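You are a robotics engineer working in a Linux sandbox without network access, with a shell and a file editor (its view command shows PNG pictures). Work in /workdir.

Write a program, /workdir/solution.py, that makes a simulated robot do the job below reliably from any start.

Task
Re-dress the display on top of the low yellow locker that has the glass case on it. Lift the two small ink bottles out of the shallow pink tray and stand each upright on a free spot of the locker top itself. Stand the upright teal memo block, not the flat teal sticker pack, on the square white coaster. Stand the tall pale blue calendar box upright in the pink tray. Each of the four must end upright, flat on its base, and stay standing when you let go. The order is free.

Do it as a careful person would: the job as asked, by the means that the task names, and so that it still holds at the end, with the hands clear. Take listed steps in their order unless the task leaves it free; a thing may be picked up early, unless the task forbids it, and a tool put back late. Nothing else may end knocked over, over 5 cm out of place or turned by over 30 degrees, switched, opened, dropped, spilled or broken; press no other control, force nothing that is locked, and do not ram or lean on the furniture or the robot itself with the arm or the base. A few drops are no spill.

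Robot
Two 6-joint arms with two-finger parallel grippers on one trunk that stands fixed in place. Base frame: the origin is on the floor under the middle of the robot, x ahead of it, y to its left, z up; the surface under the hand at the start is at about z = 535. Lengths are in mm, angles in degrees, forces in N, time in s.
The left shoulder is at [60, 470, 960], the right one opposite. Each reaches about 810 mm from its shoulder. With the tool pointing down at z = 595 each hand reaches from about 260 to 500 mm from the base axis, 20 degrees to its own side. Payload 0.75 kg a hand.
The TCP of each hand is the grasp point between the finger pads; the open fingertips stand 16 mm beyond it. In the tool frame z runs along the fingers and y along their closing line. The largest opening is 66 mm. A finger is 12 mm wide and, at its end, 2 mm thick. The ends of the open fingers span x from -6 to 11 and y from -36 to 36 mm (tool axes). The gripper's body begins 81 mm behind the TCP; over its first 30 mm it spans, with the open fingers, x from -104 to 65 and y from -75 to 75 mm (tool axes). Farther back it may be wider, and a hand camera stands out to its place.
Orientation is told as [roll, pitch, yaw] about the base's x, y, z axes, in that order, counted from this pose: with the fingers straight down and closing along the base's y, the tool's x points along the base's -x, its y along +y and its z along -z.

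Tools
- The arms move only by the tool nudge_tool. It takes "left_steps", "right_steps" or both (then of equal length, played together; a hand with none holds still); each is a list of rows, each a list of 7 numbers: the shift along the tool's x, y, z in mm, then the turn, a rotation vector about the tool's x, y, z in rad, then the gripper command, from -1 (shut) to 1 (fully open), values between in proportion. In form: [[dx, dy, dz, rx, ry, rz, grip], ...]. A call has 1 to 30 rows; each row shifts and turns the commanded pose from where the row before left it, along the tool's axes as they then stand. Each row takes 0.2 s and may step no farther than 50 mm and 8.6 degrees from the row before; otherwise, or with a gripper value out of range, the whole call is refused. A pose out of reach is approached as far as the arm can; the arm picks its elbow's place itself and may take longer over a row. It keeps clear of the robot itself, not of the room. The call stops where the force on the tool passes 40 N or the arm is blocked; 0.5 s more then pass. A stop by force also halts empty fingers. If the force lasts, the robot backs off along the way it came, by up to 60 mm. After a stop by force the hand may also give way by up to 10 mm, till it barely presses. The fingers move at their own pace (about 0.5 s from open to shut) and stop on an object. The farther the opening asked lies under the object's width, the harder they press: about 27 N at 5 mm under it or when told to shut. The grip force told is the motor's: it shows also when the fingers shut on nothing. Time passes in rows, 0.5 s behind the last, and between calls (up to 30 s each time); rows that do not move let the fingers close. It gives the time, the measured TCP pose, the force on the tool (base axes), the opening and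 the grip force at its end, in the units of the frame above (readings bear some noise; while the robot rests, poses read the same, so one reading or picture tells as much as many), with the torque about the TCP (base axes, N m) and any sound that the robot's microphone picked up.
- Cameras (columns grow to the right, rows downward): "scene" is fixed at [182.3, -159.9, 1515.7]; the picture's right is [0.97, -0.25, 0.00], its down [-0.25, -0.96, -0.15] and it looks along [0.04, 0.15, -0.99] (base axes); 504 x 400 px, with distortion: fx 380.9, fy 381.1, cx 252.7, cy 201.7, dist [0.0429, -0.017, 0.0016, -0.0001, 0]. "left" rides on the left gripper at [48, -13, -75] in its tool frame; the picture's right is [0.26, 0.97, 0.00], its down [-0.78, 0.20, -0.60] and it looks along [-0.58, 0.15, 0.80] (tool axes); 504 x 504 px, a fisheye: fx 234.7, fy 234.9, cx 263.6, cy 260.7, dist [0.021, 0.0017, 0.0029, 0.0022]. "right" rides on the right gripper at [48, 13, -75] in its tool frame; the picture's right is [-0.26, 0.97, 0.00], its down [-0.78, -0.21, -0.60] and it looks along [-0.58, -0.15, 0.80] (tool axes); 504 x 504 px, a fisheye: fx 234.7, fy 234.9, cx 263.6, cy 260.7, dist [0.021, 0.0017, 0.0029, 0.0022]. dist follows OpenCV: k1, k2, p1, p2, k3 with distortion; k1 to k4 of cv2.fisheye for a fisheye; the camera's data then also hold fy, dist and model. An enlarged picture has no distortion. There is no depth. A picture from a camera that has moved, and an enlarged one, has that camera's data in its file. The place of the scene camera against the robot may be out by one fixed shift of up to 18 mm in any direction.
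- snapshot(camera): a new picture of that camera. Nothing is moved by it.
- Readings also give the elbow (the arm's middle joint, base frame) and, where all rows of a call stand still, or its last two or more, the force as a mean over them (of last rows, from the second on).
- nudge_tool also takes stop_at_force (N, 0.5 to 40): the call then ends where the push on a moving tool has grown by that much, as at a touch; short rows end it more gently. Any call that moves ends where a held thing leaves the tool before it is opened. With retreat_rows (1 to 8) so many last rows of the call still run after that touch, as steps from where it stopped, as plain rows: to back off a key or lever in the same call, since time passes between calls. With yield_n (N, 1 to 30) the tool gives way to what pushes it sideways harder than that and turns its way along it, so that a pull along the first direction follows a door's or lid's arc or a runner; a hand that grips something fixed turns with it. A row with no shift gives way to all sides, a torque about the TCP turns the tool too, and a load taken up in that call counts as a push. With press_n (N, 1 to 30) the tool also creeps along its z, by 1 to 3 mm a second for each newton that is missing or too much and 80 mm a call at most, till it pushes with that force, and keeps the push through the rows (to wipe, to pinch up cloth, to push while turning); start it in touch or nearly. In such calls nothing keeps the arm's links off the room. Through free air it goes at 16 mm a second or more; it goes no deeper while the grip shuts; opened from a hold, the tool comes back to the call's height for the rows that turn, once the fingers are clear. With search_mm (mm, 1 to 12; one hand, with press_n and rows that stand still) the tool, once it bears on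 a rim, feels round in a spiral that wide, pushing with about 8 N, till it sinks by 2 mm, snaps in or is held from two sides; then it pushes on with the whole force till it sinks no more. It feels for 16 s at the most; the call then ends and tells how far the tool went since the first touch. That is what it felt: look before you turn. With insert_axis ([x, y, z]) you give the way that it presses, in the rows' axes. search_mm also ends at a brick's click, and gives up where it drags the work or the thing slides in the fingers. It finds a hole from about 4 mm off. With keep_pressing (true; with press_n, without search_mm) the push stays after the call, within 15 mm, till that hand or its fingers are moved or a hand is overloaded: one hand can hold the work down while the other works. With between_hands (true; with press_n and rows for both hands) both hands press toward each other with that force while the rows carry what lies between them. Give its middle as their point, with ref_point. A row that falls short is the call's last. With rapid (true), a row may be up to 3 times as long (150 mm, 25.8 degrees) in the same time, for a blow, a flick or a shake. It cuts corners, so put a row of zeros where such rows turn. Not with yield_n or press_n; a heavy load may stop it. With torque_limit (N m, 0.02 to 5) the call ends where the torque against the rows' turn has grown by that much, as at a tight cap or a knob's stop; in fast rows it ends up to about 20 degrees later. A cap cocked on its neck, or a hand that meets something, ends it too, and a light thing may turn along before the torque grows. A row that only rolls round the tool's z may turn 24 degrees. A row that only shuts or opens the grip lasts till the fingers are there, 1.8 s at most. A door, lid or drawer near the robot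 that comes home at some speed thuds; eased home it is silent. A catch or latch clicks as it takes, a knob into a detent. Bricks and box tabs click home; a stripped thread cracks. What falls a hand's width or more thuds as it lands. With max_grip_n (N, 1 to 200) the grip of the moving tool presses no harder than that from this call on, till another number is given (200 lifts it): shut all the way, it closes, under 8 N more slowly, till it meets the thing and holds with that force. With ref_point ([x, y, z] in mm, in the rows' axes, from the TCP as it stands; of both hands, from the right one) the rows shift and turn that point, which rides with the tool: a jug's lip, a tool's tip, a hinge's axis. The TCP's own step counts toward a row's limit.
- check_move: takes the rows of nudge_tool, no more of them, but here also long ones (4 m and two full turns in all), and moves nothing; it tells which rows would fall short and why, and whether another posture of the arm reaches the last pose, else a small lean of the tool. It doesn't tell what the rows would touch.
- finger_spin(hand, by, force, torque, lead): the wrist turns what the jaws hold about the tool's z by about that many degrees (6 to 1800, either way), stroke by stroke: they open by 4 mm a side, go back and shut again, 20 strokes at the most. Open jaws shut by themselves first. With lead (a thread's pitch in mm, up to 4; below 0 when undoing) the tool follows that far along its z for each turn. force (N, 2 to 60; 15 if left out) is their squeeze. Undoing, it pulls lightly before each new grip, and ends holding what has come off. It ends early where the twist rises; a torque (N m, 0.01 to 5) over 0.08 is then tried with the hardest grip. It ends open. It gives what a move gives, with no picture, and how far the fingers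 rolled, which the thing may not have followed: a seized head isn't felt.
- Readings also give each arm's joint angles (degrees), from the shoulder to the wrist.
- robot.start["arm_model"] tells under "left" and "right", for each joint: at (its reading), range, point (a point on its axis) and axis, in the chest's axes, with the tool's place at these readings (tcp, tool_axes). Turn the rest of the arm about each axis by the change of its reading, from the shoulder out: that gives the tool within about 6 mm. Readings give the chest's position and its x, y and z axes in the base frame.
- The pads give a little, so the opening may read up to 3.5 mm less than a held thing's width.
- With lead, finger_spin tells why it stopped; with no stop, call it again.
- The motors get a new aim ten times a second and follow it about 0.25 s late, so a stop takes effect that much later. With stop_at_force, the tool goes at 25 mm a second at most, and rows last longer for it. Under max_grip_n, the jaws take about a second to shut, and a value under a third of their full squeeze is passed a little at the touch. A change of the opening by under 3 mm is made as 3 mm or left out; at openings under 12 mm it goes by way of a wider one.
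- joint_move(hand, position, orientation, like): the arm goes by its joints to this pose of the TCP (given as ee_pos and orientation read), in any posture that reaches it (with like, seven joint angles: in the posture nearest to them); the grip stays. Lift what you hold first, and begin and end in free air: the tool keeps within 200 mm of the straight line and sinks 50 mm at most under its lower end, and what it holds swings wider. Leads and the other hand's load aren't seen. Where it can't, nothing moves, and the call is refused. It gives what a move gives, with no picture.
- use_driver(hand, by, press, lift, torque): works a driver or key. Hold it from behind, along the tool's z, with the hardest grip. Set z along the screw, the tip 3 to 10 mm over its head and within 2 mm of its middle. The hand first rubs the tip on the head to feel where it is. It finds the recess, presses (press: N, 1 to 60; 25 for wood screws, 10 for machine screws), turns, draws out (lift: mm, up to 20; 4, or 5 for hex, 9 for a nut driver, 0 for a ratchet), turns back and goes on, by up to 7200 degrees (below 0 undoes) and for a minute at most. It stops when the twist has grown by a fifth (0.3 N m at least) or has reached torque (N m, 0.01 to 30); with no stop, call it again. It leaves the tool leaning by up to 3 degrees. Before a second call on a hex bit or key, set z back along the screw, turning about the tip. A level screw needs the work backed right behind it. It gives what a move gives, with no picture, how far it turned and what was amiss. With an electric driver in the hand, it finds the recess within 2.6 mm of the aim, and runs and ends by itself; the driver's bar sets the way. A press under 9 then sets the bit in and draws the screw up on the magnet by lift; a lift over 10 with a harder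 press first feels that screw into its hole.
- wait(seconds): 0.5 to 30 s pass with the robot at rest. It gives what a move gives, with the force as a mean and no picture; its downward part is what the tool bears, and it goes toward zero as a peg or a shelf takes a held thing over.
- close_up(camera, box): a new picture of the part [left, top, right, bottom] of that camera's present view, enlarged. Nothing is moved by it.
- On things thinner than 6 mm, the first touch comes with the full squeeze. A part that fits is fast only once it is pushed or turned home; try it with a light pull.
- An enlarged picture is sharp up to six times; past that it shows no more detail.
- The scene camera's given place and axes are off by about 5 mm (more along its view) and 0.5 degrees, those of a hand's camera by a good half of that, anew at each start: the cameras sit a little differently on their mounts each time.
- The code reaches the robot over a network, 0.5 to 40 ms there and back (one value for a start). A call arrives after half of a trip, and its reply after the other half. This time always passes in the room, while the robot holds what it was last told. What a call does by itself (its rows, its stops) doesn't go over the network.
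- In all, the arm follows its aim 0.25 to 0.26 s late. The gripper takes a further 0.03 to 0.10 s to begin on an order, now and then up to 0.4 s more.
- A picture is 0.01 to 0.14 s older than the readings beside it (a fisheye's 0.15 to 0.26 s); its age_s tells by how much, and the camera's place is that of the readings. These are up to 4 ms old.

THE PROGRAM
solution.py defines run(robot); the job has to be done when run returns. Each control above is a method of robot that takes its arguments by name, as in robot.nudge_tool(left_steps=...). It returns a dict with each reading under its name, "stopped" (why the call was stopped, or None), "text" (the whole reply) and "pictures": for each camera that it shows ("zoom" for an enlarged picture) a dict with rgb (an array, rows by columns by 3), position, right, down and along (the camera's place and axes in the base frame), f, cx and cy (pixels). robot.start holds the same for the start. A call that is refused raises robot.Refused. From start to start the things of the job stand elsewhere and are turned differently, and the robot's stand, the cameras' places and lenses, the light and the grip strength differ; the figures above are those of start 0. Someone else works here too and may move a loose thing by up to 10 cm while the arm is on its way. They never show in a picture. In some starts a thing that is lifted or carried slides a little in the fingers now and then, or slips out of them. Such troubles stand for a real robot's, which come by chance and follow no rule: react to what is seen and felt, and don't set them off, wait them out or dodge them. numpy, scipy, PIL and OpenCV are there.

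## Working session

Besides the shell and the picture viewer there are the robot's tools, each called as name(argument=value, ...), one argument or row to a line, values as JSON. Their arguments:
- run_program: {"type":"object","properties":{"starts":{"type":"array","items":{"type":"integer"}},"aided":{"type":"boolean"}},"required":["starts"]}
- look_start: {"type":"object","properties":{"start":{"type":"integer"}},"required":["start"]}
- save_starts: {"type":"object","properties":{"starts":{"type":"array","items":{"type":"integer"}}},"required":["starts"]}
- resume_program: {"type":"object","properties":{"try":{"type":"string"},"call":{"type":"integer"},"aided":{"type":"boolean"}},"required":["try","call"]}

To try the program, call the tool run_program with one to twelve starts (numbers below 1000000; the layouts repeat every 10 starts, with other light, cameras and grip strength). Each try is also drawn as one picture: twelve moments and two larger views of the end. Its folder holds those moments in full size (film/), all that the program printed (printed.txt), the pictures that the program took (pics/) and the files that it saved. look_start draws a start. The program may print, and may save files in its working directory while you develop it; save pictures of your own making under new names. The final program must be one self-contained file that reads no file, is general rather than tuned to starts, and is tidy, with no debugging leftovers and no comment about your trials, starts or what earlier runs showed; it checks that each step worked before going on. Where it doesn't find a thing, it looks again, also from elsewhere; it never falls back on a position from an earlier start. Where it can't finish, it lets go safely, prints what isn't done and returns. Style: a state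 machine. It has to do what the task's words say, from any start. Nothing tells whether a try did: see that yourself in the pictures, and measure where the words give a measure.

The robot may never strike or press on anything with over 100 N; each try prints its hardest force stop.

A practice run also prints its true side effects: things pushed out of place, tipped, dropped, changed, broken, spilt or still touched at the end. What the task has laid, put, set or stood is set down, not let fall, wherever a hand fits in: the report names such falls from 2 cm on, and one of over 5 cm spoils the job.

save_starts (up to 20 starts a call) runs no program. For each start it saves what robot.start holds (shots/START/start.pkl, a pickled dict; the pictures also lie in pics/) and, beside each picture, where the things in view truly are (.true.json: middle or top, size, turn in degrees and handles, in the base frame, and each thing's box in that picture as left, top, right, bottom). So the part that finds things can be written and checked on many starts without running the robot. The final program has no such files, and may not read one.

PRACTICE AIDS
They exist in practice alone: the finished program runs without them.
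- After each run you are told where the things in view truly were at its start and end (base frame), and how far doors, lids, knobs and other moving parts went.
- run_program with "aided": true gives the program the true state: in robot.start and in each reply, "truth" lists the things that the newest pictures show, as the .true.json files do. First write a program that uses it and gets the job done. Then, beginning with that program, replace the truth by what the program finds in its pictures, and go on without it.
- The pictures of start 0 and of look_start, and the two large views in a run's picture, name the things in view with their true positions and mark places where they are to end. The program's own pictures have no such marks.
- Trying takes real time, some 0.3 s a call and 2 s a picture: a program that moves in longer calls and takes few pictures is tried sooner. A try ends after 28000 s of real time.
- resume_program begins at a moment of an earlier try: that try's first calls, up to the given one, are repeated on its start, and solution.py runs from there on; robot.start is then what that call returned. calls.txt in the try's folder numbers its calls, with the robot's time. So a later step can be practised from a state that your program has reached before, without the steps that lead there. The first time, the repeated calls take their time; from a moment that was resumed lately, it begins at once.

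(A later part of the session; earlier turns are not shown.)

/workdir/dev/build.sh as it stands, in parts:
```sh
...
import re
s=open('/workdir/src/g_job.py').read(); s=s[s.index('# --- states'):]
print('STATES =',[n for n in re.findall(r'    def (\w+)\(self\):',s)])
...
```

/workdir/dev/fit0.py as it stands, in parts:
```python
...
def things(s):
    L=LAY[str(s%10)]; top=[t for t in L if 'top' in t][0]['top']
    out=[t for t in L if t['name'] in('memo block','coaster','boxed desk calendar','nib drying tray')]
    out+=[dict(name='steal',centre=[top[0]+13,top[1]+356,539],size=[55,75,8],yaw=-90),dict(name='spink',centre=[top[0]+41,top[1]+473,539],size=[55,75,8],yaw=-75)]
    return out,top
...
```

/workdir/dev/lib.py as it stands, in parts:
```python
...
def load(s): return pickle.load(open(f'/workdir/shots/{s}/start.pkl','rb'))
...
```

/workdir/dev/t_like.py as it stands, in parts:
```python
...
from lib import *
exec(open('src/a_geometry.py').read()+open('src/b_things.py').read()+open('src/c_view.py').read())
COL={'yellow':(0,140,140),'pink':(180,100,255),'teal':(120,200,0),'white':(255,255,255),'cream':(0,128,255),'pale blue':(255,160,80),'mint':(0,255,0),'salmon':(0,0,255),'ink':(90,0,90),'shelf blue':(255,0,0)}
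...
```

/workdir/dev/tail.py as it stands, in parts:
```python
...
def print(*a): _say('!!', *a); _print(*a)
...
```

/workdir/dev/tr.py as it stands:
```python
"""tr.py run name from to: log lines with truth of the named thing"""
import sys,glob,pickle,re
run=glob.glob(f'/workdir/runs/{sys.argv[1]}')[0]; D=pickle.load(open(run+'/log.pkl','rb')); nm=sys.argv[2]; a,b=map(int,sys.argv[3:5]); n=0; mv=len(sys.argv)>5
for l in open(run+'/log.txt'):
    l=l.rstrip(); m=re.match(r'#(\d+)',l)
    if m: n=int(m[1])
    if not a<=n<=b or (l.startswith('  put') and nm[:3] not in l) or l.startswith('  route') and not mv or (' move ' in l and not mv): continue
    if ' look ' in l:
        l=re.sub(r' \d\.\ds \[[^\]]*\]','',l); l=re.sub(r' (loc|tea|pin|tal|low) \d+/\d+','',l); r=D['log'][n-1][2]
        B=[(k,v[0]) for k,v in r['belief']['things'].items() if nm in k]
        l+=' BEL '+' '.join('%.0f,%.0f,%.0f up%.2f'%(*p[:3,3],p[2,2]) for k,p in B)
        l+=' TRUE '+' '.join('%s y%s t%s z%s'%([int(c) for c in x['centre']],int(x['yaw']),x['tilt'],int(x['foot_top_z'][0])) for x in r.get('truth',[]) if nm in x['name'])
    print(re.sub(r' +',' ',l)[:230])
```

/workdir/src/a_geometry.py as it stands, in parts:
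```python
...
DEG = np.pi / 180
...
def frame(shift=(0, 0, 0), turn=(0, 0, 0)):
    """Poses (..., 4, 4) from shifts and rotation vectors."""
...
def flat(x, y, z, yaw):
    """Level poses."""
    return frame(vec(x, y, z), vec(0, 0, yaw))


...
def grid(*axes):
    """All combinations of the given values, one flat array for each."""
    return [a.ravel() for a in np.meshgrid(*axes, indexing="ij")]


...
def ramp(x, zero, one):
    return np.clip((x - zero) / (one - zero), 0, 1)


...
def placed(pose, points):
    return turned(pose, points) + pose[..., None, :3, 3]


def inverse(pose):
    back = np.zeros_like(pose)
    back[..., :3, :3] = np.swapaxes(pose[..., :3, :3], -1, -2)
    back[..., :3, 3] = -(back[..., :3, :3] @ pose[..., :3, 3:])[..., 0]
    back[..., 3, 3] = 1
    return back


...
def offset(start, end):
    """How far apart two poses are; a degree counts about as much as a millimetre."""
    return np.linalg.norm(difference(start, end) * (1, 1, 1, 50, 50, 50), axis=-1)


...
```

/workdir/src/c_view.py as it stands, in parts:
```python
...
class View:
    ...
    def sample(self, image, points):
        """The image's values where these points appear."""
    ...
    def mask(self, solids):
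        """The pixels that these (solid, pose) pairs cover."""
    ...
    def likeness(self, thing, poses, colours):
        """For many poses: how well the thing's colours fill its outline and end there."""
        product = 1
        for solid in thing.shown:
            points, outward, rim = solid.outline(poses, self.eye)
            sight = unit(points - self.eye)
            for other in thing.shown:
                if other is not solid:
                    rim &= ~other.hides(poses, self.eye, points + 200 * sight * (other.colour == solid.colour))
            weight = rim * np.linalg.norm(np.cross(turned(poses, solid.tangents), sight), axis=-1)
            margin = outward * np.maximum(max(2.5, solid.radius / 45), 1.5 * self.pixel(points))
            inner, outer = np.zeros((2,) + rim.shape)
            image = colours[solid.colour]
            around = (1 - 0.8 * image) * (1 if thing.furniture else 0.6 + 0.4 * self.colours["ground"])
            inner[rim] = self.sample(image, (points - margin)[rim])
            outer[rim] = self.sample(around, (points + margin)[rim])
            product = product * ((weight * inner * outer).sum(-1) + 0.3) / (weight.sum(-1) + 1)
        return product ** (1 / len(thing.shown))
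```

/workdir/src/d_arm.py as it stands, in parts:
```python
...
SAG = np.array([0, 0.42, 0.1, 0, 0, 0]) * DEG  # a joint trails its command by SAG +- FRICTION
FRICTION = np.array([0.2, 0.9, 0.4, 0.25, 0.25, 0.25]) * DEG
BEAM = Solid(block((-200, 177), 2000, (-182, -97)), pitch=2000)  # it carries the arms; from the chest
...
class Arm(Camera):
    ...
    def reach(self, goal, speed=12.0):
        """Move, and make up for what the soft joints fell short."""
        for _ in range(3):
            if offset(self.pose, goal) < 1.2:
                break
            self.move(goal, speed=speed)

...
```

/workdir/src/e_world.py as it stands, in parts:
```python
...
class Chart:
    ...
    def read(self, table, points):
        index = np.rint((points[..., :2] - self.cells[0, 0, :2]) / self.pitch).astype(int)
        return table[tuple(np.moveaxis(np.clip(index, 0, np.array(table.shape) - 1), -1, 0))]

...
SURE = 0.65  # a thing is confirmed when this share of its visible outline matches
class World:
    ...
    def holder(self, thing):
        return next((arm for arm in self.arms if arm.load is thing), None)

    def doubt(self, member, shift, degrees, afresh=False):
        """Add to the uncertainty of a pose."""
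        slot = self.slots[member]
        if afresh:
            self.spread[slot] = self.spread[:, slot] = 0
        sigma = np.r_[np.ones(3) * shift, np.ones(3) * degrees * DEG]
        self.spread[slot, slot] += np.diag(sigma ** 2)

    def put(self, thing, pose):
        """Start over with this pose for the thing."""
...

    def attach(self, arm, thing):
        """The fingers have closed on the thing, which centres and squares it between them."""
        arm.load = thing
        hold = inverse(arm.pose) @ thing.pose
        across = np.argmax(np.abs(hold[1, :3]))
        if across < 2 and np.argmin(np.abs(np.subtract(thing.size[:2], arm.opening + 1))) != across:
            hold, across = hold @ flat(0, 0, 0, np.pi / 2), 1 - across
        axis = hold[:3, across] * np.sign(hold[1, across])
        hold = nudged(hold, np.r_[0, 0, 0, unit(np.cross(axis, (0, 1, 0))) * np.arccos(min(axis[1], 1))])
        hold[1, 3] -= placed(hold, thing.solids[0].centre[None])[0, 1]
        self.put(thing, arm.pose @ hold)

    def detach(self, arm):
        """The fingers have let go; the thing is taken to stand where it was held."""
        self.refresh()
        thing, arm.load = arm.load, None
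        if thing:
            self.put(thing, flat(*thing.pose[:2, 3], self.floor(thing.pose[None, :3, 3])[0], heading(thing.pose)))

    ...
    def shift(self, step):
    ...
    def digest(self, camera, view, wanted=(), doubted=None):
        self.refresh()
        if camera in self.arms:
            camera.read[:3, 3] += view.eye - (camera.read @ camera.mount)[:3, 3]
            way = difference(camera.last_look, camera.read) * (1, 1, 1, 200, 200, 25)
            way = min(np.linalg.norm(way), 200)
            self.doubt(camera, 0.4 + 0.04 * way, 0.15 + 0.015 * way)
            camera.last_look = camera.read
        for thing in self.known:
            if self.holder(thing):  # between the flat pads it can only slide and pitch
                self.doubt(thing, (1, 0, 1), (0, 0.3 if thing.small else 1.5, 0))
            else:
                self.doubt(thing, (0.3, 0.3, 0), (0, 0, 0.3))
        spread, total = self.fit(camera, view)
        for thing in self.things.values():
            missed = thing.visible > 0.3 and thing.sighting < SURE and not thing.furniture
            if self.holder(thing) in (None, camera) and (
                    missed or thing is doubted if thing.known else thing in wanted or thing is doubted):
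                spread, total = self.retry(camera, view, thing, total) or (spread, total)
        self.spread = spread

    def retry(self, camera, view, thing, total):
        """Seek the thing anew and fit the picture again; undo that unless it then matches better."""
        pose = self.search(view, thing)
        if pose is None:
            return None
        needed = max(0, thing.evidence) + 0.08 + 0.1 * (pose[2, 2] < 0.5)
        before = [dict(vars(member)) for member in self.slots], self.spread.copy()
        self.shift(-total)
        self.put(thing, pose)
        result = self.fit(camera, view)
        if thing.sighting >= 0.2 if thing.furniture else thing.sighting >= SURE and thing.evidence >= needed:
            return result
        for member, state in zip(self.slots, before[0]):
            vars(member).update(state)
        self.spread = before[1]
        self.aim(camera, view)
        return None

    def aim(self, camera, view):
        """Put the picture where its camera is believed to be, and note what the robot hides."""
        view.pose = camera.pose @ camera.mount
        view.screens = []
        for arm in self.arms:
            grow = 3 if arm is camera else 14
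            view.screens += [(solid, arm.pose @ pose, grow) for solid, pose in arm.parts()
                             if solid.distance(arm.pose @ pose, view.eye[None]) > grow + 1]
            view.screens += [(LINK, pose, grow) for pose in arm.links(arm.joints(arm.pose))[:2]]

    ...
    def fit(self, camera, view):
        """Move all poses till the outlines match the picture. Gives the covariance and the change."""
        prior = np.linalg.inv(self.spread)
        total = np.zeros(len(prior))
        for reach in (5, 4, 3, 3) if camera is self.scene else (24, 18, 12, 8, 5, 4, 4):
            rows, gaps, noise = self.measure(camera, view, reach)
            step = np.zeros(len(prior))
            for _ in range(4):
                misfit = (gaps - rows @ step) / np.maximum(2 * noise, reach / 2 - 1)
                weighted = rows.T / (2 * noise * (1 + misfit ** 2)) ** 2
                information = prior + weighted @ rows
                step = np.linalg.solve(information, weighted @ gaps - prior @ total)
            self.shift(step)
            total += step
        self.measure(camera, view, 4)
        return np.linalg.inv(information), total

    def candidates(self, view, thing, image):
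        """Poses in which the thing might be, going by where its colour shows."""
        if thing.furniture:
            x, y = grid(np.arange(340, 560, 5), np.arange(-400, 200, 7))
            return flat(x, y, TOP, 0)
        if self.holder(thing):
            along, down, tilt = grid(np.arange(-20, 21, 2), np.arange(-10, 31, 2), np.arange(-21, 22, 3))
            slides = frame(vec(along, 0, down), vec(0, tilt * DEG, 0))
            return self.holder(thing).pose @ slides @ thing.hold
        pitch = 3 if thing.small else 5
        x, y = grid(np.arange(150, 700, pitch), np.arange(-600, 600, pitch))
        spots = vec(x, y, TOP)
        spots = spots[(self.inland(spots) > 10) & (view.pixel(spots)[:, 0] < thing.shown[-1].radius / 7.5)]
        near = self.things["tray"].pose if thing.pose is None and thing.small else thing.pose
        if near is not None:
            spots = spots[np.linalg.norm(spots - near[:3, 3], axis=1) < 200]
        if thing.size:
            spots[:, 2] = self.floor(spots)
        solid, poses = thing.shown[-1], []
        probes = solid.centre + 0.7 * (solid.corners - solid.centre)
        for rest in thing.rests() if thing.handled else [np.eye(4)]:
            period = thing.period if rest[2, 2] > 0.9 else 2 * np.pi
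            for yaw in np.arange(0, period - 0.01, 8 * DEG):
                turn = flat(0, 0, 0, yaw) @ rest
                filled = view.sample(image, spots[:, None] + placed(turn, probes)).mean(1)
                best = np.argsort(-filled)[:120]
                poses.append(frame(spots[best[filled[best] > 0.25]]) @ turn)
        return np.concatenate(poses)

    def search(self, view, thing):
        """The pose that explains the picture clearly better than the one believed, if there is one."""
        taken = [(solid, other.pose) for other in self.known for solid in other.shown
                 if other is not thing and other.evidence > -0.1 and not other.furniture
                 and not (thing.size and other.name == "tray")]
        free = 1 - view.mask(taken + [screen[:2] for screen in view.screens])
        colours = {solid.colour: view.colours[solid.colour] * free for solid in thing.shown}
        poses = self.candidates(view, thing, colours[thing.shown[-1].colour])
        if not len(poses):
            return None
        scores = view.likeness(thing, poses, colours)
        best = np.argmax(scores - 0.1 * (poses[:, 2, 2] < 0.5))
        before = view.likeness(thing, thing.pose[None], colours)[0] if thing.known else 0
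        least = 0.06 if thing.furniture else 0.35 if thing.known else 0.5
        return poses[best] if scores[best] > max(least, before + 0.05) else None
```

View /workdir/view/o.png

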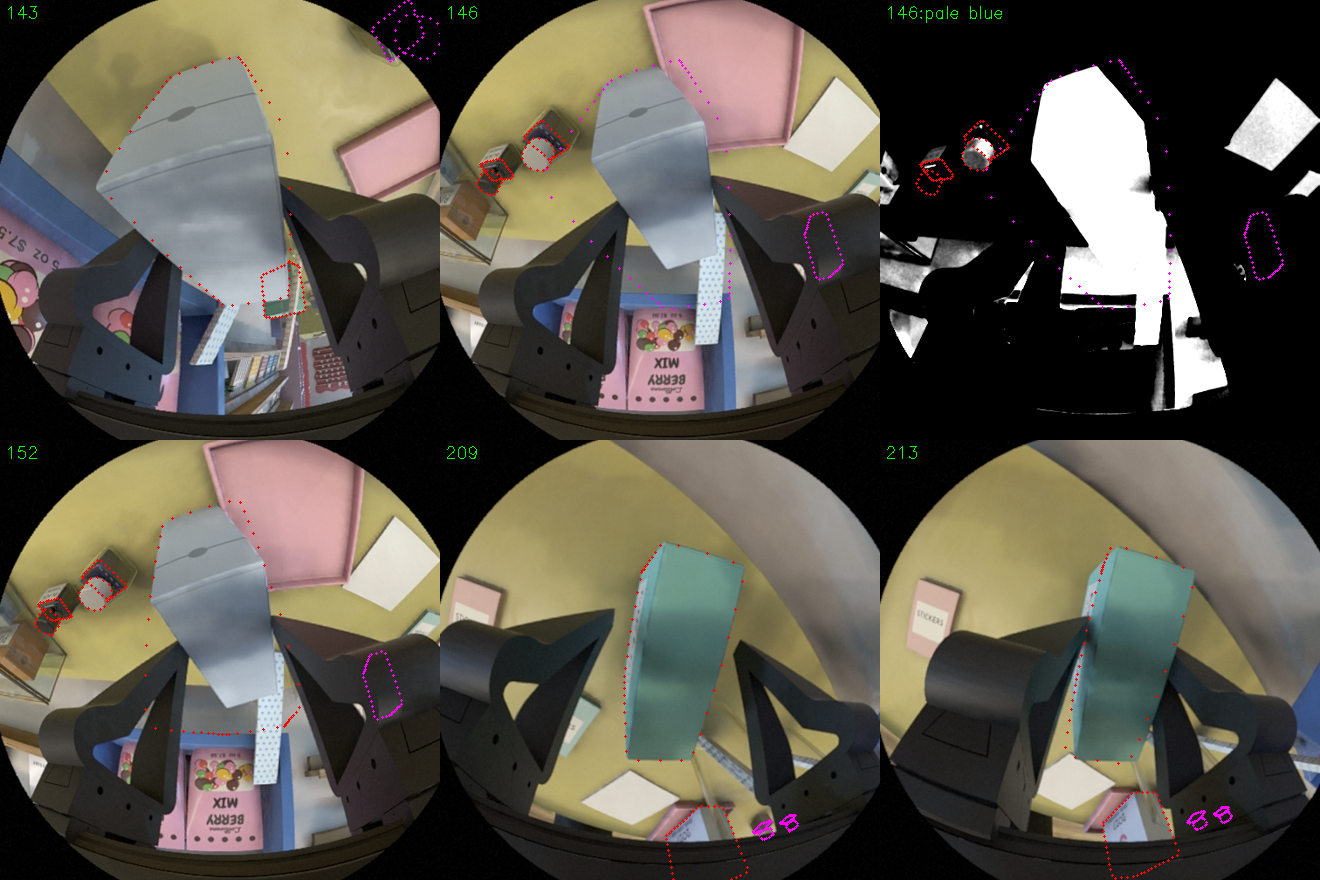

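```bash
cd /workdir && cat dev/slides.py; python3 dev/slides.py 010 | cut -c1-220 | head -70
```

```text
exec(open('/workdir/dev/env.py').read())
import re
for run in sorted(glob.glob(f'/workdir/runs/{sys.argv[1]}*')):
    D=pickle.load(open(run+'/log.pkl','rb')); last=None; name=None; st=''
    for l in open(run+'/log.txt'):
        if l.startswith('pick') and 'cost 1000' not in l: name=l.split()[1]
        if l.startswith('=='): st=l.split()[1]
        if l.startswith('== take'): last=None
        m=re.match(r'#(\d+) look.*hold \[(.*)\]',l)
        if m:
            h=np.array(m[2].split(),float); H=frame(h[:3],h[3:]*DEG); c=inverse(H)
            r=D['log'][int(m[1])-1][2]; T=[x for x in r.get('truth',[]) if name[:3] in x['name'] or (name[0] in 'wb' and 'bottle' in x['name'])]
            T=max(T,key=lambda x:x['centre'][2]) if T else None
            tt='true z %s tilt %s'%(T['foot_top_z'][0],T['tilt']) if T else ''
            d=difference(last,c)*[1,1,1,57,57,57] if last is not None else None
            if (d is not None and np.abs(d).max()>4) or (d is None and T and (T['tilt']>4 or T['foot_top_z'][0]<556)): print(run[-12:],m[1],st,name[:3],'tcp in thing',c[:3,3],d,tt)
            last=c
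s/010_start0 114 set_down bla tcp in thing [ 1.3  2.9 34.1] [ 0.3 -0.   0.1 -7.9  0.   0.6] true z 552.0 tilt 1
s/010_start0 125 set_down bla tcp in thing [ 1.2  4.1 35. ] [-0.1  1.4  1.3 10.5 -0.2  0.2] true z 540.0 tilt 6
s/010_start2 80 set_down bla tcp in thing [ 3.6 -1.4 41.3] [ 1.   0.2 -0.6 -1.6 13.3  0.4] true z 544.0 tilt 1
s/010_start5 127 carry cal tcp in thing [  5.7  -1.2 106.5] [ 3.6  0.5 17.3 -1.8 -1.   3. ] true z 545.0 tilt 7
s/010_start6 158 set_down mem tcp in thing [ 0.  -1.6 85.7] [ 0.2  1.2  4.3 -0.2 -0.  -1.5] true z 550.0 tilt 2
s/010_start9 39 set_down whi tcp in thing [-0.2 -0.8 42.8] [-0.1 -0.7  0.8 -4.2  0.6  0.8] true z 550.0 tilt 11
s/010_start9 43 set_down whi tcp in thing [ 0.1 -1.1 43.1] [ 0.3 -0.3  0.2 -7.5  0.4 -0.1] true z 551.0 tilt 6
s/010_start9 106 set_down bla tcp in thing [ 4.1 -1.  39.3] [ 2.9 -1.   4.4  1.3 15.1  0.1] true z 552.0 tilt 1
s/010_start9 146 carry cal tcp in thing [-31.8   2.   80.5] [-20.4   1.4  -8.3   2.  -14.6   3.2] true z 535.0 tilt 12
s/010_start9 293 lift cal tcp in thing [13.2  3.  98.1] None true z 539.0 tilt 5
s/010_start9 295 carry cal tcp in thing [  7.1   0.9 117.8] [ -6.1  -2.1  19.6   1.  -19.3   0.4] true z 543.0 tilt 11
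s/010_start9 300 set_down cal tcp in thing [ 12.5  -0.3 114.3] [ 5.4 -1.2 -3.5  0.1 10.6  0.4] true z 547.0 tilt 12
```

```bash
cd /workdir && cat > dev/holds.py <<'EOF'
"""holds.py RUN [name]: true height of the held thing under the TCP, call by call"""
import sys,glob,pickle,numpy as np
for run in sorted(glob.glob(f'/workdir/runs/{sys.argv[1]}*')):
    D=pickle.load(open(run+'/log.pkl','rb')); cur=None; out=[]
    def flush():
        if out and (len(sys.argv)<3 or sys.argv[2] in cur): print(run[-11:],cur[:9],' '.join(out))
        out.clear()
    for i,(name,k,r) in enumerate(D['log']):
        if name=='snapshot': continue
        h=next((h for h in('left','right') if h+'_steps' in k),None)
        if not h or k[h+'_steps'][-1][6]>0: flush(); continue
        p=np.array(r[h+'_ee_pos']); T=[x for x in r.get('truth',[]) if x['name'] in('ink bottle','memo block','boxed desk calendar')]
        if not T: continue
        x=min(T,key=lambda x:np.linalg.norm(np.array(x['centre'])-p))
        d=np.linalg.norm(np.array(x['centre'])-p)
        if not out: cur=x['name']; d0=p[2]-x['centre'][2]; t0=r['time']; out.append('#%d F%.0f'%(i+1,r[h+'_grip_force']))
        else: out.append('%.0fs:%d/%d'%(r['time']-t0,p[2]-x['centre'][2]-d0,x['tilt']))
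    flush()
EOF
python3 dev/holds.py 010 calendar | cut -c1-250; python3 dev/holds.py 008 calendar | cut -c1-250;  python3 dev/holds.py 010_start9 | cut -c1-250; python3 dev/holds.py 010_start5 | cut -c1-250
```

```text
/010_start0 boxed des #163 F27 2s:0/0 3s:0/0 4s:0/0 11s:0/3 18s:0/1 20s:0/1 21s:0/1 22s:0/0 30s:0/1 31s:-1/0 38s:0/0 39s:-1/1 41s:0/0 48s:-1/1 49s:0/0 56s:0/1 58s:0/0 59s:0/1 66s:-1/1 67s:0/1 68s:0/1 75s:0/1 76s:0/0 83s:0/1 85s:0/0 87s:0/0
010_start14 boxed des #116 F33 2s:0/1 3s:0/0 9s:0/2 12s:0/1 13s:0/1 14s:0/2 16s:0/1 18s:0/1 19s:0/1 21s:0/1 23s:0/1
/010_start2 boxed des #99 F25 2s:0/0 3s:0/0 5s:0/1 9s:0/2 11s:0/1 13s:0/1 14s:0/1 16s:0/0 18s:0/1 19s:0/1 20s:0/1 22s:0/1 24s:1/1 25s:1/0 27s:0/0 29s:0/0 31s:0/0
/010_start5 boxed des #122 F25 2s:0/1 3s:0/0 7s:16/7 12s:16/5 14s:17/4 15s:17/5 17s:18/2 18s:17/2 20s:17/2 22s:18/1 23s:17/1 25s:17/0 27s:18/0
/010_start6 boxed des #108 F25 2s:0/0 3s:0/0 8s:1/1 11s:1/0 12s:1/0 14s:1/1 15s:1/0 17s:1/1 18s:1/0 19s:1/1 21s:1/1 23s:1/1 25s:1/1 27s:1/1
/010_start7 boxed des #110 F33 2s:0/1 3s:0/1 4s:0/1 10s:0/3 12s:0/1 13s:0/2 15s:1/1 16s:0/1 18s:0/1 19s:0/1 21s:0/0 22s:0/0 24s:1/1 26s:0/1 27s:1/1 28s:1/1 30s:0/0 31s:1/0 34s:1/0 35s:0/0
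/010_start9 boxed des #140 F22 2s:0/0 3s:0/0 10s:29/12 11s:29/12 16s:29/12 20s:29/12 24s:29/12 26s:29/12 28s:30/12
/010_start9 boxed des #168 F22 2s:0/1 4s:0/0 5s:0/0 8s:3/12 10s:5/12 12s:4/11 13s:4/11 15s:4/11 18s:4/11 19s:4/10
/010_start9 boxed des #289 F22 2s:0/5 4s:27/6 5s:26/5 8s:23/11 12s:29/12 13s:29/13 14s:29/12 16s:29/12 18s:28/0 20s:29/0 22s:29/0 23s:29/0 25s:28/0 26s:28/1 28s:29/0 30s:28/1 31s:29/1 33s:28/1 34s:28/1 36s:28/1 37s:28/1 39s:27/1 40s:28/1 42s:28/1 44s
/008_start1 boxed des #90 F34 2s:0/2 3s:0/2 4s:0/2 10s:0/1 12s:0/1 13s:0/1 14s:0/1 16s:0/0 17s:0/1 19s:0/1 21s:0/1
/008_start3 boxed des #111 F33 2s:0/1 3s:0/0 8s:0/1 10s:1/1 11s:1/0 12s:1/1 14s:1/0 15s:1/0 16s:1/0 18s:1/0 20s:1/1 21s:1/0 22s:2/0 24s:1/0 25s:1/0 27s:1/1 29s:1/0
/008_start4 boxed des #111 F26 2s:0/1 4s:0/0 5s:0/0 11s:0/1 13s:0/1 14s:0/0 16s:0/1 18s:0/0 19s:0/0 20s:0/1 22s:0/0 23s:0/1 25s:0/0 27s:0/0 28s:0/0
/008_start8 boxed des #111 F33 2s:0/1 3s:0/0 10s:-2/0 17s:-2/1 18s:-1/1 21s:-2/1 22s:-1/1 23s:-2/1 28s:-1/0 29s:-1/1 30s:-1/1 32s:-2/0 33s:-2/0 36s:-2/1 37s:-2/1
/010_start9 ink bottl #31 F22 2s:0/1 3s:0/0 10s:-2/13 11s:-2/12 13s:-1/11 15s:-2/6 17s:-2/7 18s:-2/6 20s:-2/1 22s:-3/1 23s:-3/1 25s:-3/1 26s:-3/1 28s:-2/1 30s:-3/2 32s:-3/3 34s:-3/2 35s:-2/2 38s:-2/2 39s:-2/1 40s:-3/1 42s:-2/2 44s:-2/2 45s:-2/2 48s:-
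/010_start9 ink bottl #96 F22 2s:0/0 3s:0/1 5s:0/0 12s:-3/1 17s:-3/1 19s:-3/1 20s:-3/1 23s:-2/15 25s:-2/16 26s:-2/16 28s:-2/14 30s:-2/14 32s:-2/14 33s:-2/14 34s:-2/14 37s:-2/14 38s:-2/14 40s:-3/14 42s:-3/14 44s:-3/13 46s:-2/12
/010_start9 boxed des #140 F22 2s:0/0 3s:0/0 10s:29/12 11s:29/12 16s:29/12 20s:29/12 24s:29/12 26s:29/12 28s:30/12
/010_start9 boxed des #168 F22 2s:0/1 4s:0/0 5s:0/0 8s:3/12 10s:5/12 12s:4/11 13s:4/11 15s:4/11 18s:4/11 19s:4/10
/010_start9 memo bloc #210 F22 2s:0/1 4s:0/1 9s:1/6 12s:2/1 13s:3/2 14s:3/2 16s:3/1 18s:2/1 20s:2/1 21s:2/1 22s:2/1 24s:2/1 25s:3/1 27s:3/1 29s:2/1 30s:2/1 31s:2/1 34s:2/1 35s:3/1
/010_start9 boxed des #289 F22 2s:0/5 4s:27/6 5s:26/5 8s:23/11 12s:29/12 13s:29/13 14s:29/12 16s:29/12 18s:28/0 20s:29/0 22s:29/0 23s:29/0 25s:28/0 26s:28/1 28s:29/0 30s:28/1 31s:29/1 33s:28/1 34s:28/1 36s:28/1 37s:28/1 39s:27/1 40s:28/1 42s:28/1 44s
/010_start5 ink bottl #30 F25 2s:0/1 3s:0/0 5s:0/1 10s:0/3 12s:0/1 14s:0/0 15s:1/2 16s:1/2 19s:0/3 20s:0/2 21s:1/3 24s:1/3 25s:0/3 28s:1/3 29s:1/3 31s:1/3 33s:0/3 34s:1/3 37s:0/3 38s:1/3
/010_start5 ink bottl #74 F25 2s:0/1 3s:0/0 5s:0/1 12s:0/1 13s:0/1 14s:0/1 23s:0/15 30s:-1/20 31s:-1/20 33s:-1/21 34s:-1/20 36s:-1/20 37s:-2/21 39s:-1/20 40s:-1/20 42s:-1/20 44s:-1/20 46s:-1/20 47s:-1/20 49s:-1/19 50s:-1/20 52s:-1/20 54s:-1/20 56s:-1
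/010_start5 boxed des #122 F25 2s:0/1 3s:0/0 7s:16/7 12s:16/5 14s:17/4 15s:17/5 17s:18/2 18s:17/2 20s:17/2 22s:18/1 23s:17/1 25s:17/0 27s:18/0
/010_start5 memo bloc #153 F25 2s:0/2 3s:0/2 5s:0/1 12s:0/1 14s:0/1 16s:0/1 17s:0/1 19s:-1/1 20s:-1/1 22s:-1/1 23s:0/1 25s:0/1 26s:0/1 28s:0/1 29s:0/1 30s:-1/1 33s:0/1 34s:0/1 35s:0/1 37s:0/1 39s:0/1
```

```bash
cd /workdir && python3 dev/tr.py 010_start5 calendar 110 131 m | cut -c1-190; echo; python3 dev/tr.py 010_start9 calendar 280 297 m | cut -c1-190; grep -h "pick cal" runs/010*/log.txt runs/008*/log.txt | cut -c1-150
```

```text
#110 move r 13 [ 284.6 -300.2 667.8] err [-2. -1. -4.9 -0.6 0.7 -0.2] F [ 7. 4. -12.6] w 65.9
#111 look r cal 100/40 bla 80/59 BEL 350,-216,535 up1.00 TRUE [360, -228, 590] y149 t0 z535
== choose
pick calendar box 0.3s cost 0.5 right at [ 350.5 -215.6 535.2] tool z [-0.09, 0.06, -0.99] q [35.2 25.6 93.9 20.9 24.9 47.6]
== approach
 route 0.0s [ 285. -296. 750.] [ 362. -222. 750.]
#112 move r 21 [ 361.6 -222.3 749.6] err [-0.4 -1.1 0.9 0.4 0.3 0.2] F [-8.4 -5.2 4.1] w 65.9
#113 look r tra 100/100 cal 100/100 whi 100/19 bla 80/59 BEL 350,-217,535 up1.00 TRUE [360, -228, 590] y149 t0 z535
#114 move r 11 [ 354.6 -219.5 673. ] err [ 2.4 1.6 0.6 0.1 -0.1 0.1] F [-7.9 -5.8 7.8] w 65.9
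#115 move r 2 [ 354.6 -219.5 673. ] err [-2.3 -1.3 -1.5 -0.4 0. -0. ] F [10.2 7.1 -9.8] w 65.9
#116 move r 2 [ 354.6 -219.5 673. ] err [ 0.9 -0.2 0.3 -0.1 -0. 0.2] F [ 0.3 2. -8.5] w 65.9
#117 look r tra 100/77 cal 100/100 whi 86/35 bla 92/61 BEL 350,-217,535 up1.00 TRUE [360, -228, 590] y149 t0 z535
#118 move r 8 [ 350.2 -217.2 625.4] err [ 0.5 1.9 1.4 0.4 -0.4 -0.2] F [-7.5 -7. 9.3] w 65.9
#119 move r 2 [ 350.2 -217.2 625.4] err [ 1.2 -0.2 0.6 -0.3 0.4 0.1] F [-10.4 -6. 8. ] w 65.9
#120 move r 2 [ 350.2 -217.2 625.4] err [-0.6 -0.2 -0.8 0.1 -0.1 0.2] F [ 8.1 3.8 -7.4] w 65.9
#121 look r tra 100/47 cal 100/100 whi 92/30 bla 64/33 BEL 349,-217,535 up1.00 TRUE [360, -228, 590] y149 t0 z535
== take
 put calendar box [ 349.1 -217.5 535.3] yaw 149 up 1.00 score 0.76
== lift
#123 move r 5 [ 347.4 -217.1 653. ] err [-2.9 -2.1 -3.8 -0.4 0.6 -0. ] F [ 7.1 5.4 -13.8] w 44.5
#124 move r 2 [ 347.4 -217.1 653. ] err [-0.3 -0.3 -0.4 -0.1 -0.2 -0.1] F [ 4.8 4.2 -11.5] w 44.5
#125 look r tra 100/60 cal 100/63 bla 0/23 hold [-11.9 -1.3 88.4 179.5 -0.6 9.9] BEL 349,-220,563 up1.00 TRUE [359, -231, 618] y150 t0 z562
== carry
 route 0.0s [ 330. -109. 653.] [ 330. -109. 652.]
#126 move r 11 [ 330.4 -109.4 652.2] err [ 5.4 -1.7 3. 0.1 -0.8 0.1] F [ -8.8 -12. 9.4] w 45.8
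 put calendar box [ 347.9 -116.1 550.9] yaw 178 up 1.00 score 0.68
#127 look r tra 100/34 coa 100/44 cal 95/73 whi 84/30 bla 78/66 hold [ -19.1 -4.4 104.8 -178.2 -4.3 -11.4] BEL 347,-119,550 up1.00 TRUE [354, -130, 604] y176 t7 z545
== set_down
#128 move r 6 [326.9 -85.2 669.5] err [-1.5 -0.8 -0.6 -0.5 0.3 -0. ] F [-10.6 -13.1 5.8] w 45.8
#129 move r 2 [326.9 -85.2 662.2] err [ 1.1 0. -0.7 0.4 0. 0.1] F [-8.7 -9.9 6. ] w 45.8
#130 move r 2 [326.9 -85.2 662.2] err [ 0.2 0.1 -0.7 -0.2 -0.2 -0.1] F [-1.8 -2.4 -5.3] w 45.8
#131 look r tra 100/17 coa 100/68 cal 100/73 bla 82/66 hold [ -18.2 -5.4 104.8 -177.6 -4.3 -10.7] BEL 331,-88,555 up1.00 TRUE [342, -100, 609] y179 t5 z552

#280 move r 2 [343.4 -30.3 675.2] err [ 0.6 -0.3 -0.1 -0.3 -0.1 0.6] F [-2.1 -3.7 -6.6] w 65.5
#281 look r tra 90/23 coa 92/34 mem 100/80 cal 80/100 whi 85/33 bla 100/14 BEL 346,-30,539 up1.00 TRUE [348, -42, 599] y17 t5 z539
#282 move r 8 [357.6 -26.3 629.7] err [ 3. -0.2 2.8 0.3 -0.3 -0.4] F [-6.3 -9.7 9.1] w 65.5
#283 move r 2 [357.6 -26.3 629.7] err [-0.6 0.5 0. 0.2 0.3 0.1] F [ -3.9 -10.4 7.6] w 65.5
#284 look r tra 100/10 mem 100/37 cal 70/100 whi 100/11 BEL 346,-30,540 up1.00 TRUE [348, -42, 599] y17 t5 z539
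#285 move r 2 [357.8 -26.4 629.7] err [ 1. -3.7 -2.3 -0.4 0.1 0. ] F [ 6.3 12.3 -10.4] w 65.5
#286 move r 2 [357.8 -26.4 629.7] err [-1.3 0.9 0.1 0.1 0.3 -0.2] F [-0.7 -2.8 -7. ] w 65.5
#287 move r 2 [357.8 -26.4 629.7] err [ 1.1 -1.2 -1. 0. -0.3 0.2] F [ 3.2 8.2 -8.4] w 65.5
#288 look r tra 100/15 mem 100/35 cal 73/100 BEL 346,-30,540 up1.00 TRUE [348, -42, 599] y17 t5 z539
== take
 put calendar box [346.8 -31.7 539.6] yaw 16 up 1.00 score 0.59
== lift
#290 move r 5 [358.6 -28. 652.4] err [-2.1 -3.8 -7.2 -0.8 0.5 -0. ] F [ 4.5 7.6 -13.8] w 44.5
#291 move r 3 [358.6 -28. 652.4] err [ 1.8 1.9 3.6 0.5 -0.5 -0.2] F [ 7.3 14. -12.6] w 44.5
#292 move r 2 [358.6 -28. 652.4] err [ 0.2 2.2 3.2 0.3 0.2 -0.2] F [ -7.5 -12.6 6.6] w 44.5
 put calendar box [373.2 -23.1 556.7] yaw 19 up 0.95 score 0.35
#293 look r mem 100/50 cal 73/76 whi 86/35 hold [ -14.5 1.6 98. -179. 2. -1.2] BEL 373,-22,558 up0.96 TRUE [351, -41, 600] y18 t5 z539
== carry
 route 0.0s [357. -25. 661.] [343. -2. 661.]
#294 move r 7 [342.6 -1.9 661.1] err [ 1.4 0.3 0.6 0.2 -0.2 0.3] F [-11.7 -17.8 5.6] w 44.5
 put calendar box [298.9 -18.2 552.9] yaw 18 up 0.95 score 0.49
#295 look r tra 100/41 coa 84/34 mem 89/70 cal 68/63 whi 78/78 hold [-47.3 1.8 108.1 177. -1.7 31.5] BEL 298,-19,554 up0.94 TRUE [320, -23, 609] y18 t11 z543
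== set_down
#296 move r 6 [344.8 -29.5 680.7] err [-0.3 -4.4 -6.1 -0.8 0.3 -0.1] F [ 8.1 13.1 -12.7] w 44.5
#297 move r 2 [344.8 -29.5 673.3] err [ 1.9 3.8 5.5 0.4 -0.4 0.3] F [-3.9 -9.8 5.8] w 44.5
pick calendar box 0.2s cost 2.0 right at [ 299.  -365.2  535.3] tool z [-0.31, -0.01, -0.95] q [ 22.7  28.9 107.9   7.2  30.2   8.2]
pick calendar box 0.6s cost 3.9 right at [ 525.6 -259.6  535.2] tool z [0.08, -0.07, -0.99] q [  27.3   16.2   64.    -8.1   38.5 -106.4]
pick calendar box 0.3s cost 1.0 right at [ 361.7 -251.8  535. ] tool z [0.1, -0.18, -0.98] q [ 41.6  27.1  95.  -23.7  27.3 -51.5]
pick calendar box 0.3s cost 0.5 right at [ 350.5 -215.6  535.2] tool z [-0.09, 0.06, -0.99] q [35.2 25.6 93.9 20.9 24.9 47.6]
pick calendar box 0.3s cost 0.8 right at [ 383.8 -339.2  535.2] tool z [-0.1, -0.03, -0.99] q [23.7 28.2 96.1 -2.3 29.8  7.3]
pick calendar box 0.3s cost 1.6 right at [ 312.5 -296.2  535.1] tool z [0.11, -0.29, -0.95] q [ 47.2  28.  105.2 -44.5  26.1 -29.6]
pick calendar box 0.4s cost 11.4 right at [ 532.8 -142.4  535. ] tool z [0.1, 0.3, -0.95] q [ 28.6  13.3  59.7  25.6  30.  -74. ]
pick calendar box 0.2s cost 0.4 right at [399.5 -99.3 535. ] tool z [0.0, 0.0, -1.0] q [46.4 17.1 65.3  3.5 41.7 27.3]
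pick calendar box 0.0s cost 1000.0
pick calendar box 0.0s cost 1000.0
pick calendar box 0.3s cost 1.0 right at [345.6 -31.4 539. ] tool z [0.0, 0.0, -1.0] q [55.9 15.3 59.7  2.8 44.5 41.9]
pick calendar box 0.1s cost 1000.0
pick calendar box 0.1s cost 1000.0
pick calendar box 0.3s cost 1.0 right at [350.6 -26.2 539. ] tool z [0.0, 0.0, -1.0] q [  55.8   14.3   57.5    2.5   45.3 -141.6]
pick calendar box 0.1s cost 1000.0
pick calendar box 0.1s cost 1000.0
pick calendar box 0.3s cost 4.0 right at [350.6 -26.  539. ] tool z [0.3, 0.09, -0.95] q [ 60.2  18.3  70.3 -27.3  24.9  68.4]
pick calendar box 0.3s cost 5.8 right at [349.6 -26.  539.3] tool z [0.3, 0.09, -0.95] q [  59.6   18.5   69.9  -23.6   25.9 -116.2]
pick calendar box 0.3s cost 0.6 right at [ 472.8 -247.8  535.2] tool z [0.0, 0.0, -1.0] q [27.1 18.8 70.5 -3.3 40.7 50.9]
pick calendar box 0.2s cost 0.5 right at [ 421.1 -223.5  535. ] tool z [0.0, 0.0, -1.0] q [34.2 24.1 82.8  2.8 31.1 26.3]
pick calendar box 0.5s cost 5.0 right at [ 531.7 -267.   535.2] tool z [0.0, 0.0, -1.0] q [  24.9   14.    58.8   -0.2   44.3 -114.7]
pick calendar box 0.6s cost 3.4 right at [ 466.  -324.9  535.3] tool z [0.08, 0.06, -0.99] q [ 19.1  25.1  88.    1.7  19.5 155. ]
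```

```bash
cd /workdir && python3 - <<'EOF'
def sub(path, a, b, cnt=1):
    s=open(path).read(); assert a in s, (path,a); open(path,'w').write(s.replace(a,b,cnt))
B='src/b_things.py'; C='src/c_view.py'; A='src/d_arm.py'; W='src/e_world.py'; P='src/f_plan.py'; J='src/g_job.py'
# ---- estimator
s=open(W).read()
a=s.index('    def attach(self'); b=s.index('    def detach(self')
s=s[:a]+'''    def attach(self, arm, thing):
        """The fingers have closed on the thing, which centres it and squares it more or less."""
        arm.load = thing
        hold = inverse(arm.pose) @ thing.pose
        across = np.argmax(np.abs(hold[1, :3]))
        if across < 2 and np.argmin(np.abs(np.subtract(thing.size[:2], arm.opening + 1))) != across:
            hold, across = hold @ flat(0, 0, 0, np.pi / 2), 1 - across
        axis = hold[:3, across] * np.sign(hold[1, across])
        skew = np.cross(axis, (0, 1, 0))
        hold[:3, 3] -= axis * (axis @ placed(hold, thing.solids[0].centre[None])[0])
        self.put(thing, arm.pose @ frame(turn=skew / 2) @ hold)
        self.doubt(thing, 0, np.abs(skew) / 2 / DEG)

'''+s[b:]
s=s.replace('''            if self.holder(thing):  # between the flat pads it can only slide and pitch
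                self.doubt(thing, (1, 0, 1), (0, 0.3 if thing.small else 1.5, 0))
''','''            if self.holder(thing):  # between the flat pads it mainly slides and pitches
                self.doubt(thing, (1, 0.2, 1), np.array([1, 2, 1]) * (0.15 if thing.small else 0.7))
''')
a=s.index('        for thing in self.things.values():\n            missed'); b=s.index('    def aim(self')
s=s[:a]+'''        for thing in self.things.values():
            if not thing.known:
                sought = thing in wanted or thing is doubted
            elif thing is doubted or self.holder(thing) is camera:
                sought = thing.visible < 0.3 or thing.sighting < 0.8
            else:
                sought = thing.visible > 0.3 and thing.sighting < SURE and not thing.furniture
            for pose in self.search(view, thing) if sought else ():
                spread, total = self.retry(camera, view, thing, pose, total) or (spread, total)
                if thing.known and thing.evidence > 0.2:
                    break
        self.spread = spread

    def retry(self, camera, view, thing, pose, total):
        """Fit the picture again with the thing at this pose; undo that unless it then matches better."""
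        needed = max(0, thing.evidence * thing.known) + 0.08 + 0.1 * (pose[2, 2] < 0.5)
        before = [dict(vars(member)) for member in self.slots], self.spread.copy()
        self.shift(-total)
        self.put(thing, pose)
        result = self.fit(camera, view)
        if thing.sighting >= 0.2 if thing.furniture else thing.sighting >= SURE and thing.evidence >= needed:
            return result
        for member, state in zip(self.slots, before[0]):
            vars(member).update(state)
        self.spread = before[1]
        self.aim(camera, view)
        return None

'''+s[b:]
s=s.replace('''grid(np.arange(-20, 21, 2), np.arange(-10, 31, 2), np.arange(-21, 22, 3))''','''grid(np.arange(-27, 28, 3), np.arange(-12, 46, 3), np.arange(-27, 28, 3))''')
a=s.index('    def search(self')
s=s[:a]+'''    def search(self, view, thing):
        """A few different poses that explain the picture better than the one believed."""
        taken = [(solid, other.pose) for other in self.known for solid in other.shown
                 if other is not thing and other.evidence > -0.1 and not other.furniture
                 and not (thing.size and other.name == "tray") and not self.holder(thing)]
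        free = 1 - view.mask(taken + [screen[:2] for screen in view.screens])
        colours = {solid.colour: view.colours[solid.colour] * free for solid in thing.shown}
        poses = self.candidates(view, thing, colours[thing.shown[-1].colour])
        if not len(poses):
            return []
        scores = view.likeness(thing, poses, colours) - 0.1 * (poses[:, 2, 2] < 0.5)
        least = 0.06 if thing.furniture else 0.5 if thing.pose is None else 0.3
        if thing.known:
            least = max(least, view.likeness(thing, thing.pose[None], colours)[0] + 0.03)
        found = []
        while scores.max() > least and len(found) < (1 if thing.furniture else 3):
            best = poses[np.argmax(scores)]
            if thing.pose is not None and not self.holder(thing):  # of look-alike turns, the nearest
                turns = best @ flat(0, 0, 0, np.arange(0, 6.2, max(thing.period, np.pi / 2)))
                best = turns[np.argmin(offset(thing.pose, turns))] if thing.period > DEG else best
            found.append(best)
            scores[offset(poses[np.argmax(scores)], poses) < 15] = 0
        return found
'''
open(W,'w').write(s)
sub(C,'''            inner[rim] = self.sample(image, (points - margin)[rim])
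            outer[rim] = self.sample(around, (points + margin)[rim])
''','''            inside, outside = (points - margin)[rim], (points + margin)[rim]
            contrast = np.abs(self.sample(self.rgb, inside) - self.sample(self.rgb, outside)).max(-1)
            inner[rim] = self.sample(image, inside)
            outer[rim] = np.maximum(self.sample(around, outside), 0.5 * ramp(contrast, 8, 30))
''')
sub(A,'FRICTION = np.array([0.2, 0.9, 0.4, 0.25, 0.25, 0.25])','FRICTION = np.array([0.12, 1.05, 0.28, 0.06, 0.1, 0.05])')
sub(A,'''        for _ in range(3):
            if offset(self.pose, goal) < 1.2:''','''        for _ in range(4):
            if offset(self.pose, goal) < 1.2:''')
EOF
OMP_NUM_THREADS=1 OPENBLAS_NUM_THREADS=1 python3 dev/est.py '010_start9' '010_start5' '010_start7' '010_start0' -v; cat dev/t_det.py
```

```text
mean look time 0.66
white free 28 xy [0.5 1.1 1.7] z [0.  0.2 0.2] yaw [0.5 1.8 3.4] tilt [0.  0.1 0.1] sight [60. 75. 95.] vis [59. 63. 72.]
white held 32 xy [1.3 3.9 6.6] z [0.9 4.5 6.2] yaw [1.1 1.9 3.7] tilt [0.8 1.5 2.1] sight [83. 88. 96.] vis [48. 52. 57.]
black free 26 xy [0.5 1.2 2.7] z [0.1 0.3 0.4] yaw [0.7 1.1 2. ] tilt [0.1 0.2 0.2] sight [65. 73. 86.] vis [32. 41. 50.]
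black held 32 xy [1.3 6.  6.1] z [0.6 5.6 6.6] yaw [0.9 1.7 2.5] tilt [0.4 1.1 1.6] sight [78. 83. 95.] vis [25. 32. 41.]
calen free 36 xy [0.8 2.6 2.7] z [0.2 0.4 2.2] yaw [0.2 0.7 0.9] tilt [0.2 0.6 0.8] sight [ 94.  98. 100.] vis [73. 85. 97.]
calen held 40 xy [ 1.1  9.9 16.6] z [ 0.7 16.9 37.4] yaw [0.3 1.1 2.5] tilt [ 0.7  5.  12.2] sight [ 29.  68. 100.] vis [33. 49. 60.]
memo free 20 xy [3.6 7.1 7.4] z [0.1 0.6 1.2] yaw [0.5 1.  1.2] tilt [0.2 0.3 3.1] sight [75. 80. 98.] vis [ 85.  92. 100.]
memo held 23 xy [1.7 4.1 6.8] z [0.7 1.9 3.2] yaw [0.7 1.1 1.2] tilt [0.4 1.1 3.7] sight [ 45.  90. 100.] vis [50. 50. 57.]
25 bad
10s9 #146 carry calen* e[-15   7  35] yaw 2 tilt 6/12 sight 28/70
10s9 #148 lift calen* e[-5  8 37] yaw 1 tilt 12/12 sight 75/56
10s9 #150 lift calen* e[-6 10 37] yaw 1 tilt 11/12 sight 75/56
10s9 #152 lift calen* e[-6 10 36] yaw 1 tilt 11/12 sight 67/56
10s9 #157 release calen e[ 1  0 -1] yaw 1 tilt 0/0 sight 98/100 JUMP
10s9 #215 carry memo * e[-1  1  1] yaw 1 tilt 2/6 sight 45/50
10s9 #293 lift calen* e[ 7 -4 12] yaw -1 tilt 17/5 sight 65/64
10s9 #295 carry calen* e[10 -3 10] yaw -0 tilt 1/11 sight 61/52
10s9 #300 set_down calen* e[ 1 -7 15] yaw 0 tilt 20/12 sight 57/70
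10s5 #86 carry black* e[-5 -4 -6] yaw -2 tilt 19/20 sight 95/47
10s5 #91 set_down black* e[-4 -4 -7] yaw -2 tilt 20/21 sight 86/52
10s5 #95 set_down black* e[-4 -4 -6] yaw -1 tilt 19/20 sight 86/52
10s5 #99 set_down black* e[-4 -3 -6] yaw -2 tilt 20/20 sight 86/50
10s5 #103 set_down black* e[-5 -3 -5] yaw -2 tilt 19/20 sight 86/50
10s5 #105 set_down black* e[-4 -3 -5] yaw -2 tilt 19/20 sight 86/50
10s5 #111 release black e[0 1 0] yaw -1 tilt 0/0 sight 73/59 JUMP
10s7 #43 set_down white* e[-3  2 -6] yaw -0 tilt 8/8 sight 100/52
10s7 #81 carry black* e[ 4 -5  4] yaw -0 tilt 1/2 sight 86/50
10s7 #149 approach memo  e[5 5 0] yaw -1 tilt 0/0 sight 100/100
10s7 #153 approach memo  e[5 5 0] yaw -1 tilt 0/0 sight 100/100
10s7 #156 approach memo  e[6 5 0] yaw -1 tilt 0/0 sight 100/100
10s0 #12 approach white e[ 1 -1  0] yaw -0 tilt 0/0 sight 75/75 JUMP
10s0 #99 approach calen e[ 31 -34   0] yaw 80 tilt 0/0 sight 93/57 JUMP
10s0 #155 release white e[ 1 -1  0] yaw -3 tilt 0/0 sight 94/43 JUMP
10s0 #157 approach calen e[ 0 -2  0] yaw -1 tilt 0/0 sight 100/100 JUMP
exec(open('/workdir/dev/env.py').read())
ims=[]
for s in eval(sys.argv[1]):
    st=load(s); w=World(Fake(st)); v=View(st['pictures']['scene']); w.digest(w.scene,v,w.things.values())
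    L=LAY[str(s%10)]; top=[t for t in L if 'top' in t][0]['top']; E=errs(w,L)
    for n,c in (('teal sticker pack',(13,356)),('pink sticker pack',(41,473)),('tall glass',(90,225)),('low glass',(120,116)),('locker',(40,-7))):
        t=w.things[n]; E[n]=np.r_[t.pose[:2,3]-top[:2]-np.array(c),(yawof(t.pose)+180)%360-180 if 'stick' not in n else 0] if t.known else None
    m=np.median([e for e in E.values() if e is not None],0)
    bad={k[:5]:(e-m).round().tolist() for k,e in E.items() if e is not None and (np.hypot(*(e-m)[:2])>12 or abs(e[2])>20)}
    if bad or 'all' in sys.argv or E['locker'] is None: print(s,{k[:5]:round(w.things[k].score,2) for k in E if k[:5] in bad},bad or '')
    if len(sys.argv)>2: ims.append(drawn(w,v,1.0))
if ims: sheet(ims,3)
```

```bash
cd /workdir && SZ=330 COLS=4 python3 dev/show2.py 010_start9 148 215 293 "293:pale blue" 295 "295:pale blue" 300 "300:pale blue" && cp view/o.png view/a.png && SZ=330 COLS=4 python3 dev/show2.py 010_start0 95 "95:pale blue" 99 "99:pale blue" && python3 -c "
import cv2,numpy as np
cv2.imwrite('view/o.png',np.vstack([cv2.imread('view/a.png'),cv2.imread('view/o.png')]))"
```

```text
(no output)
```

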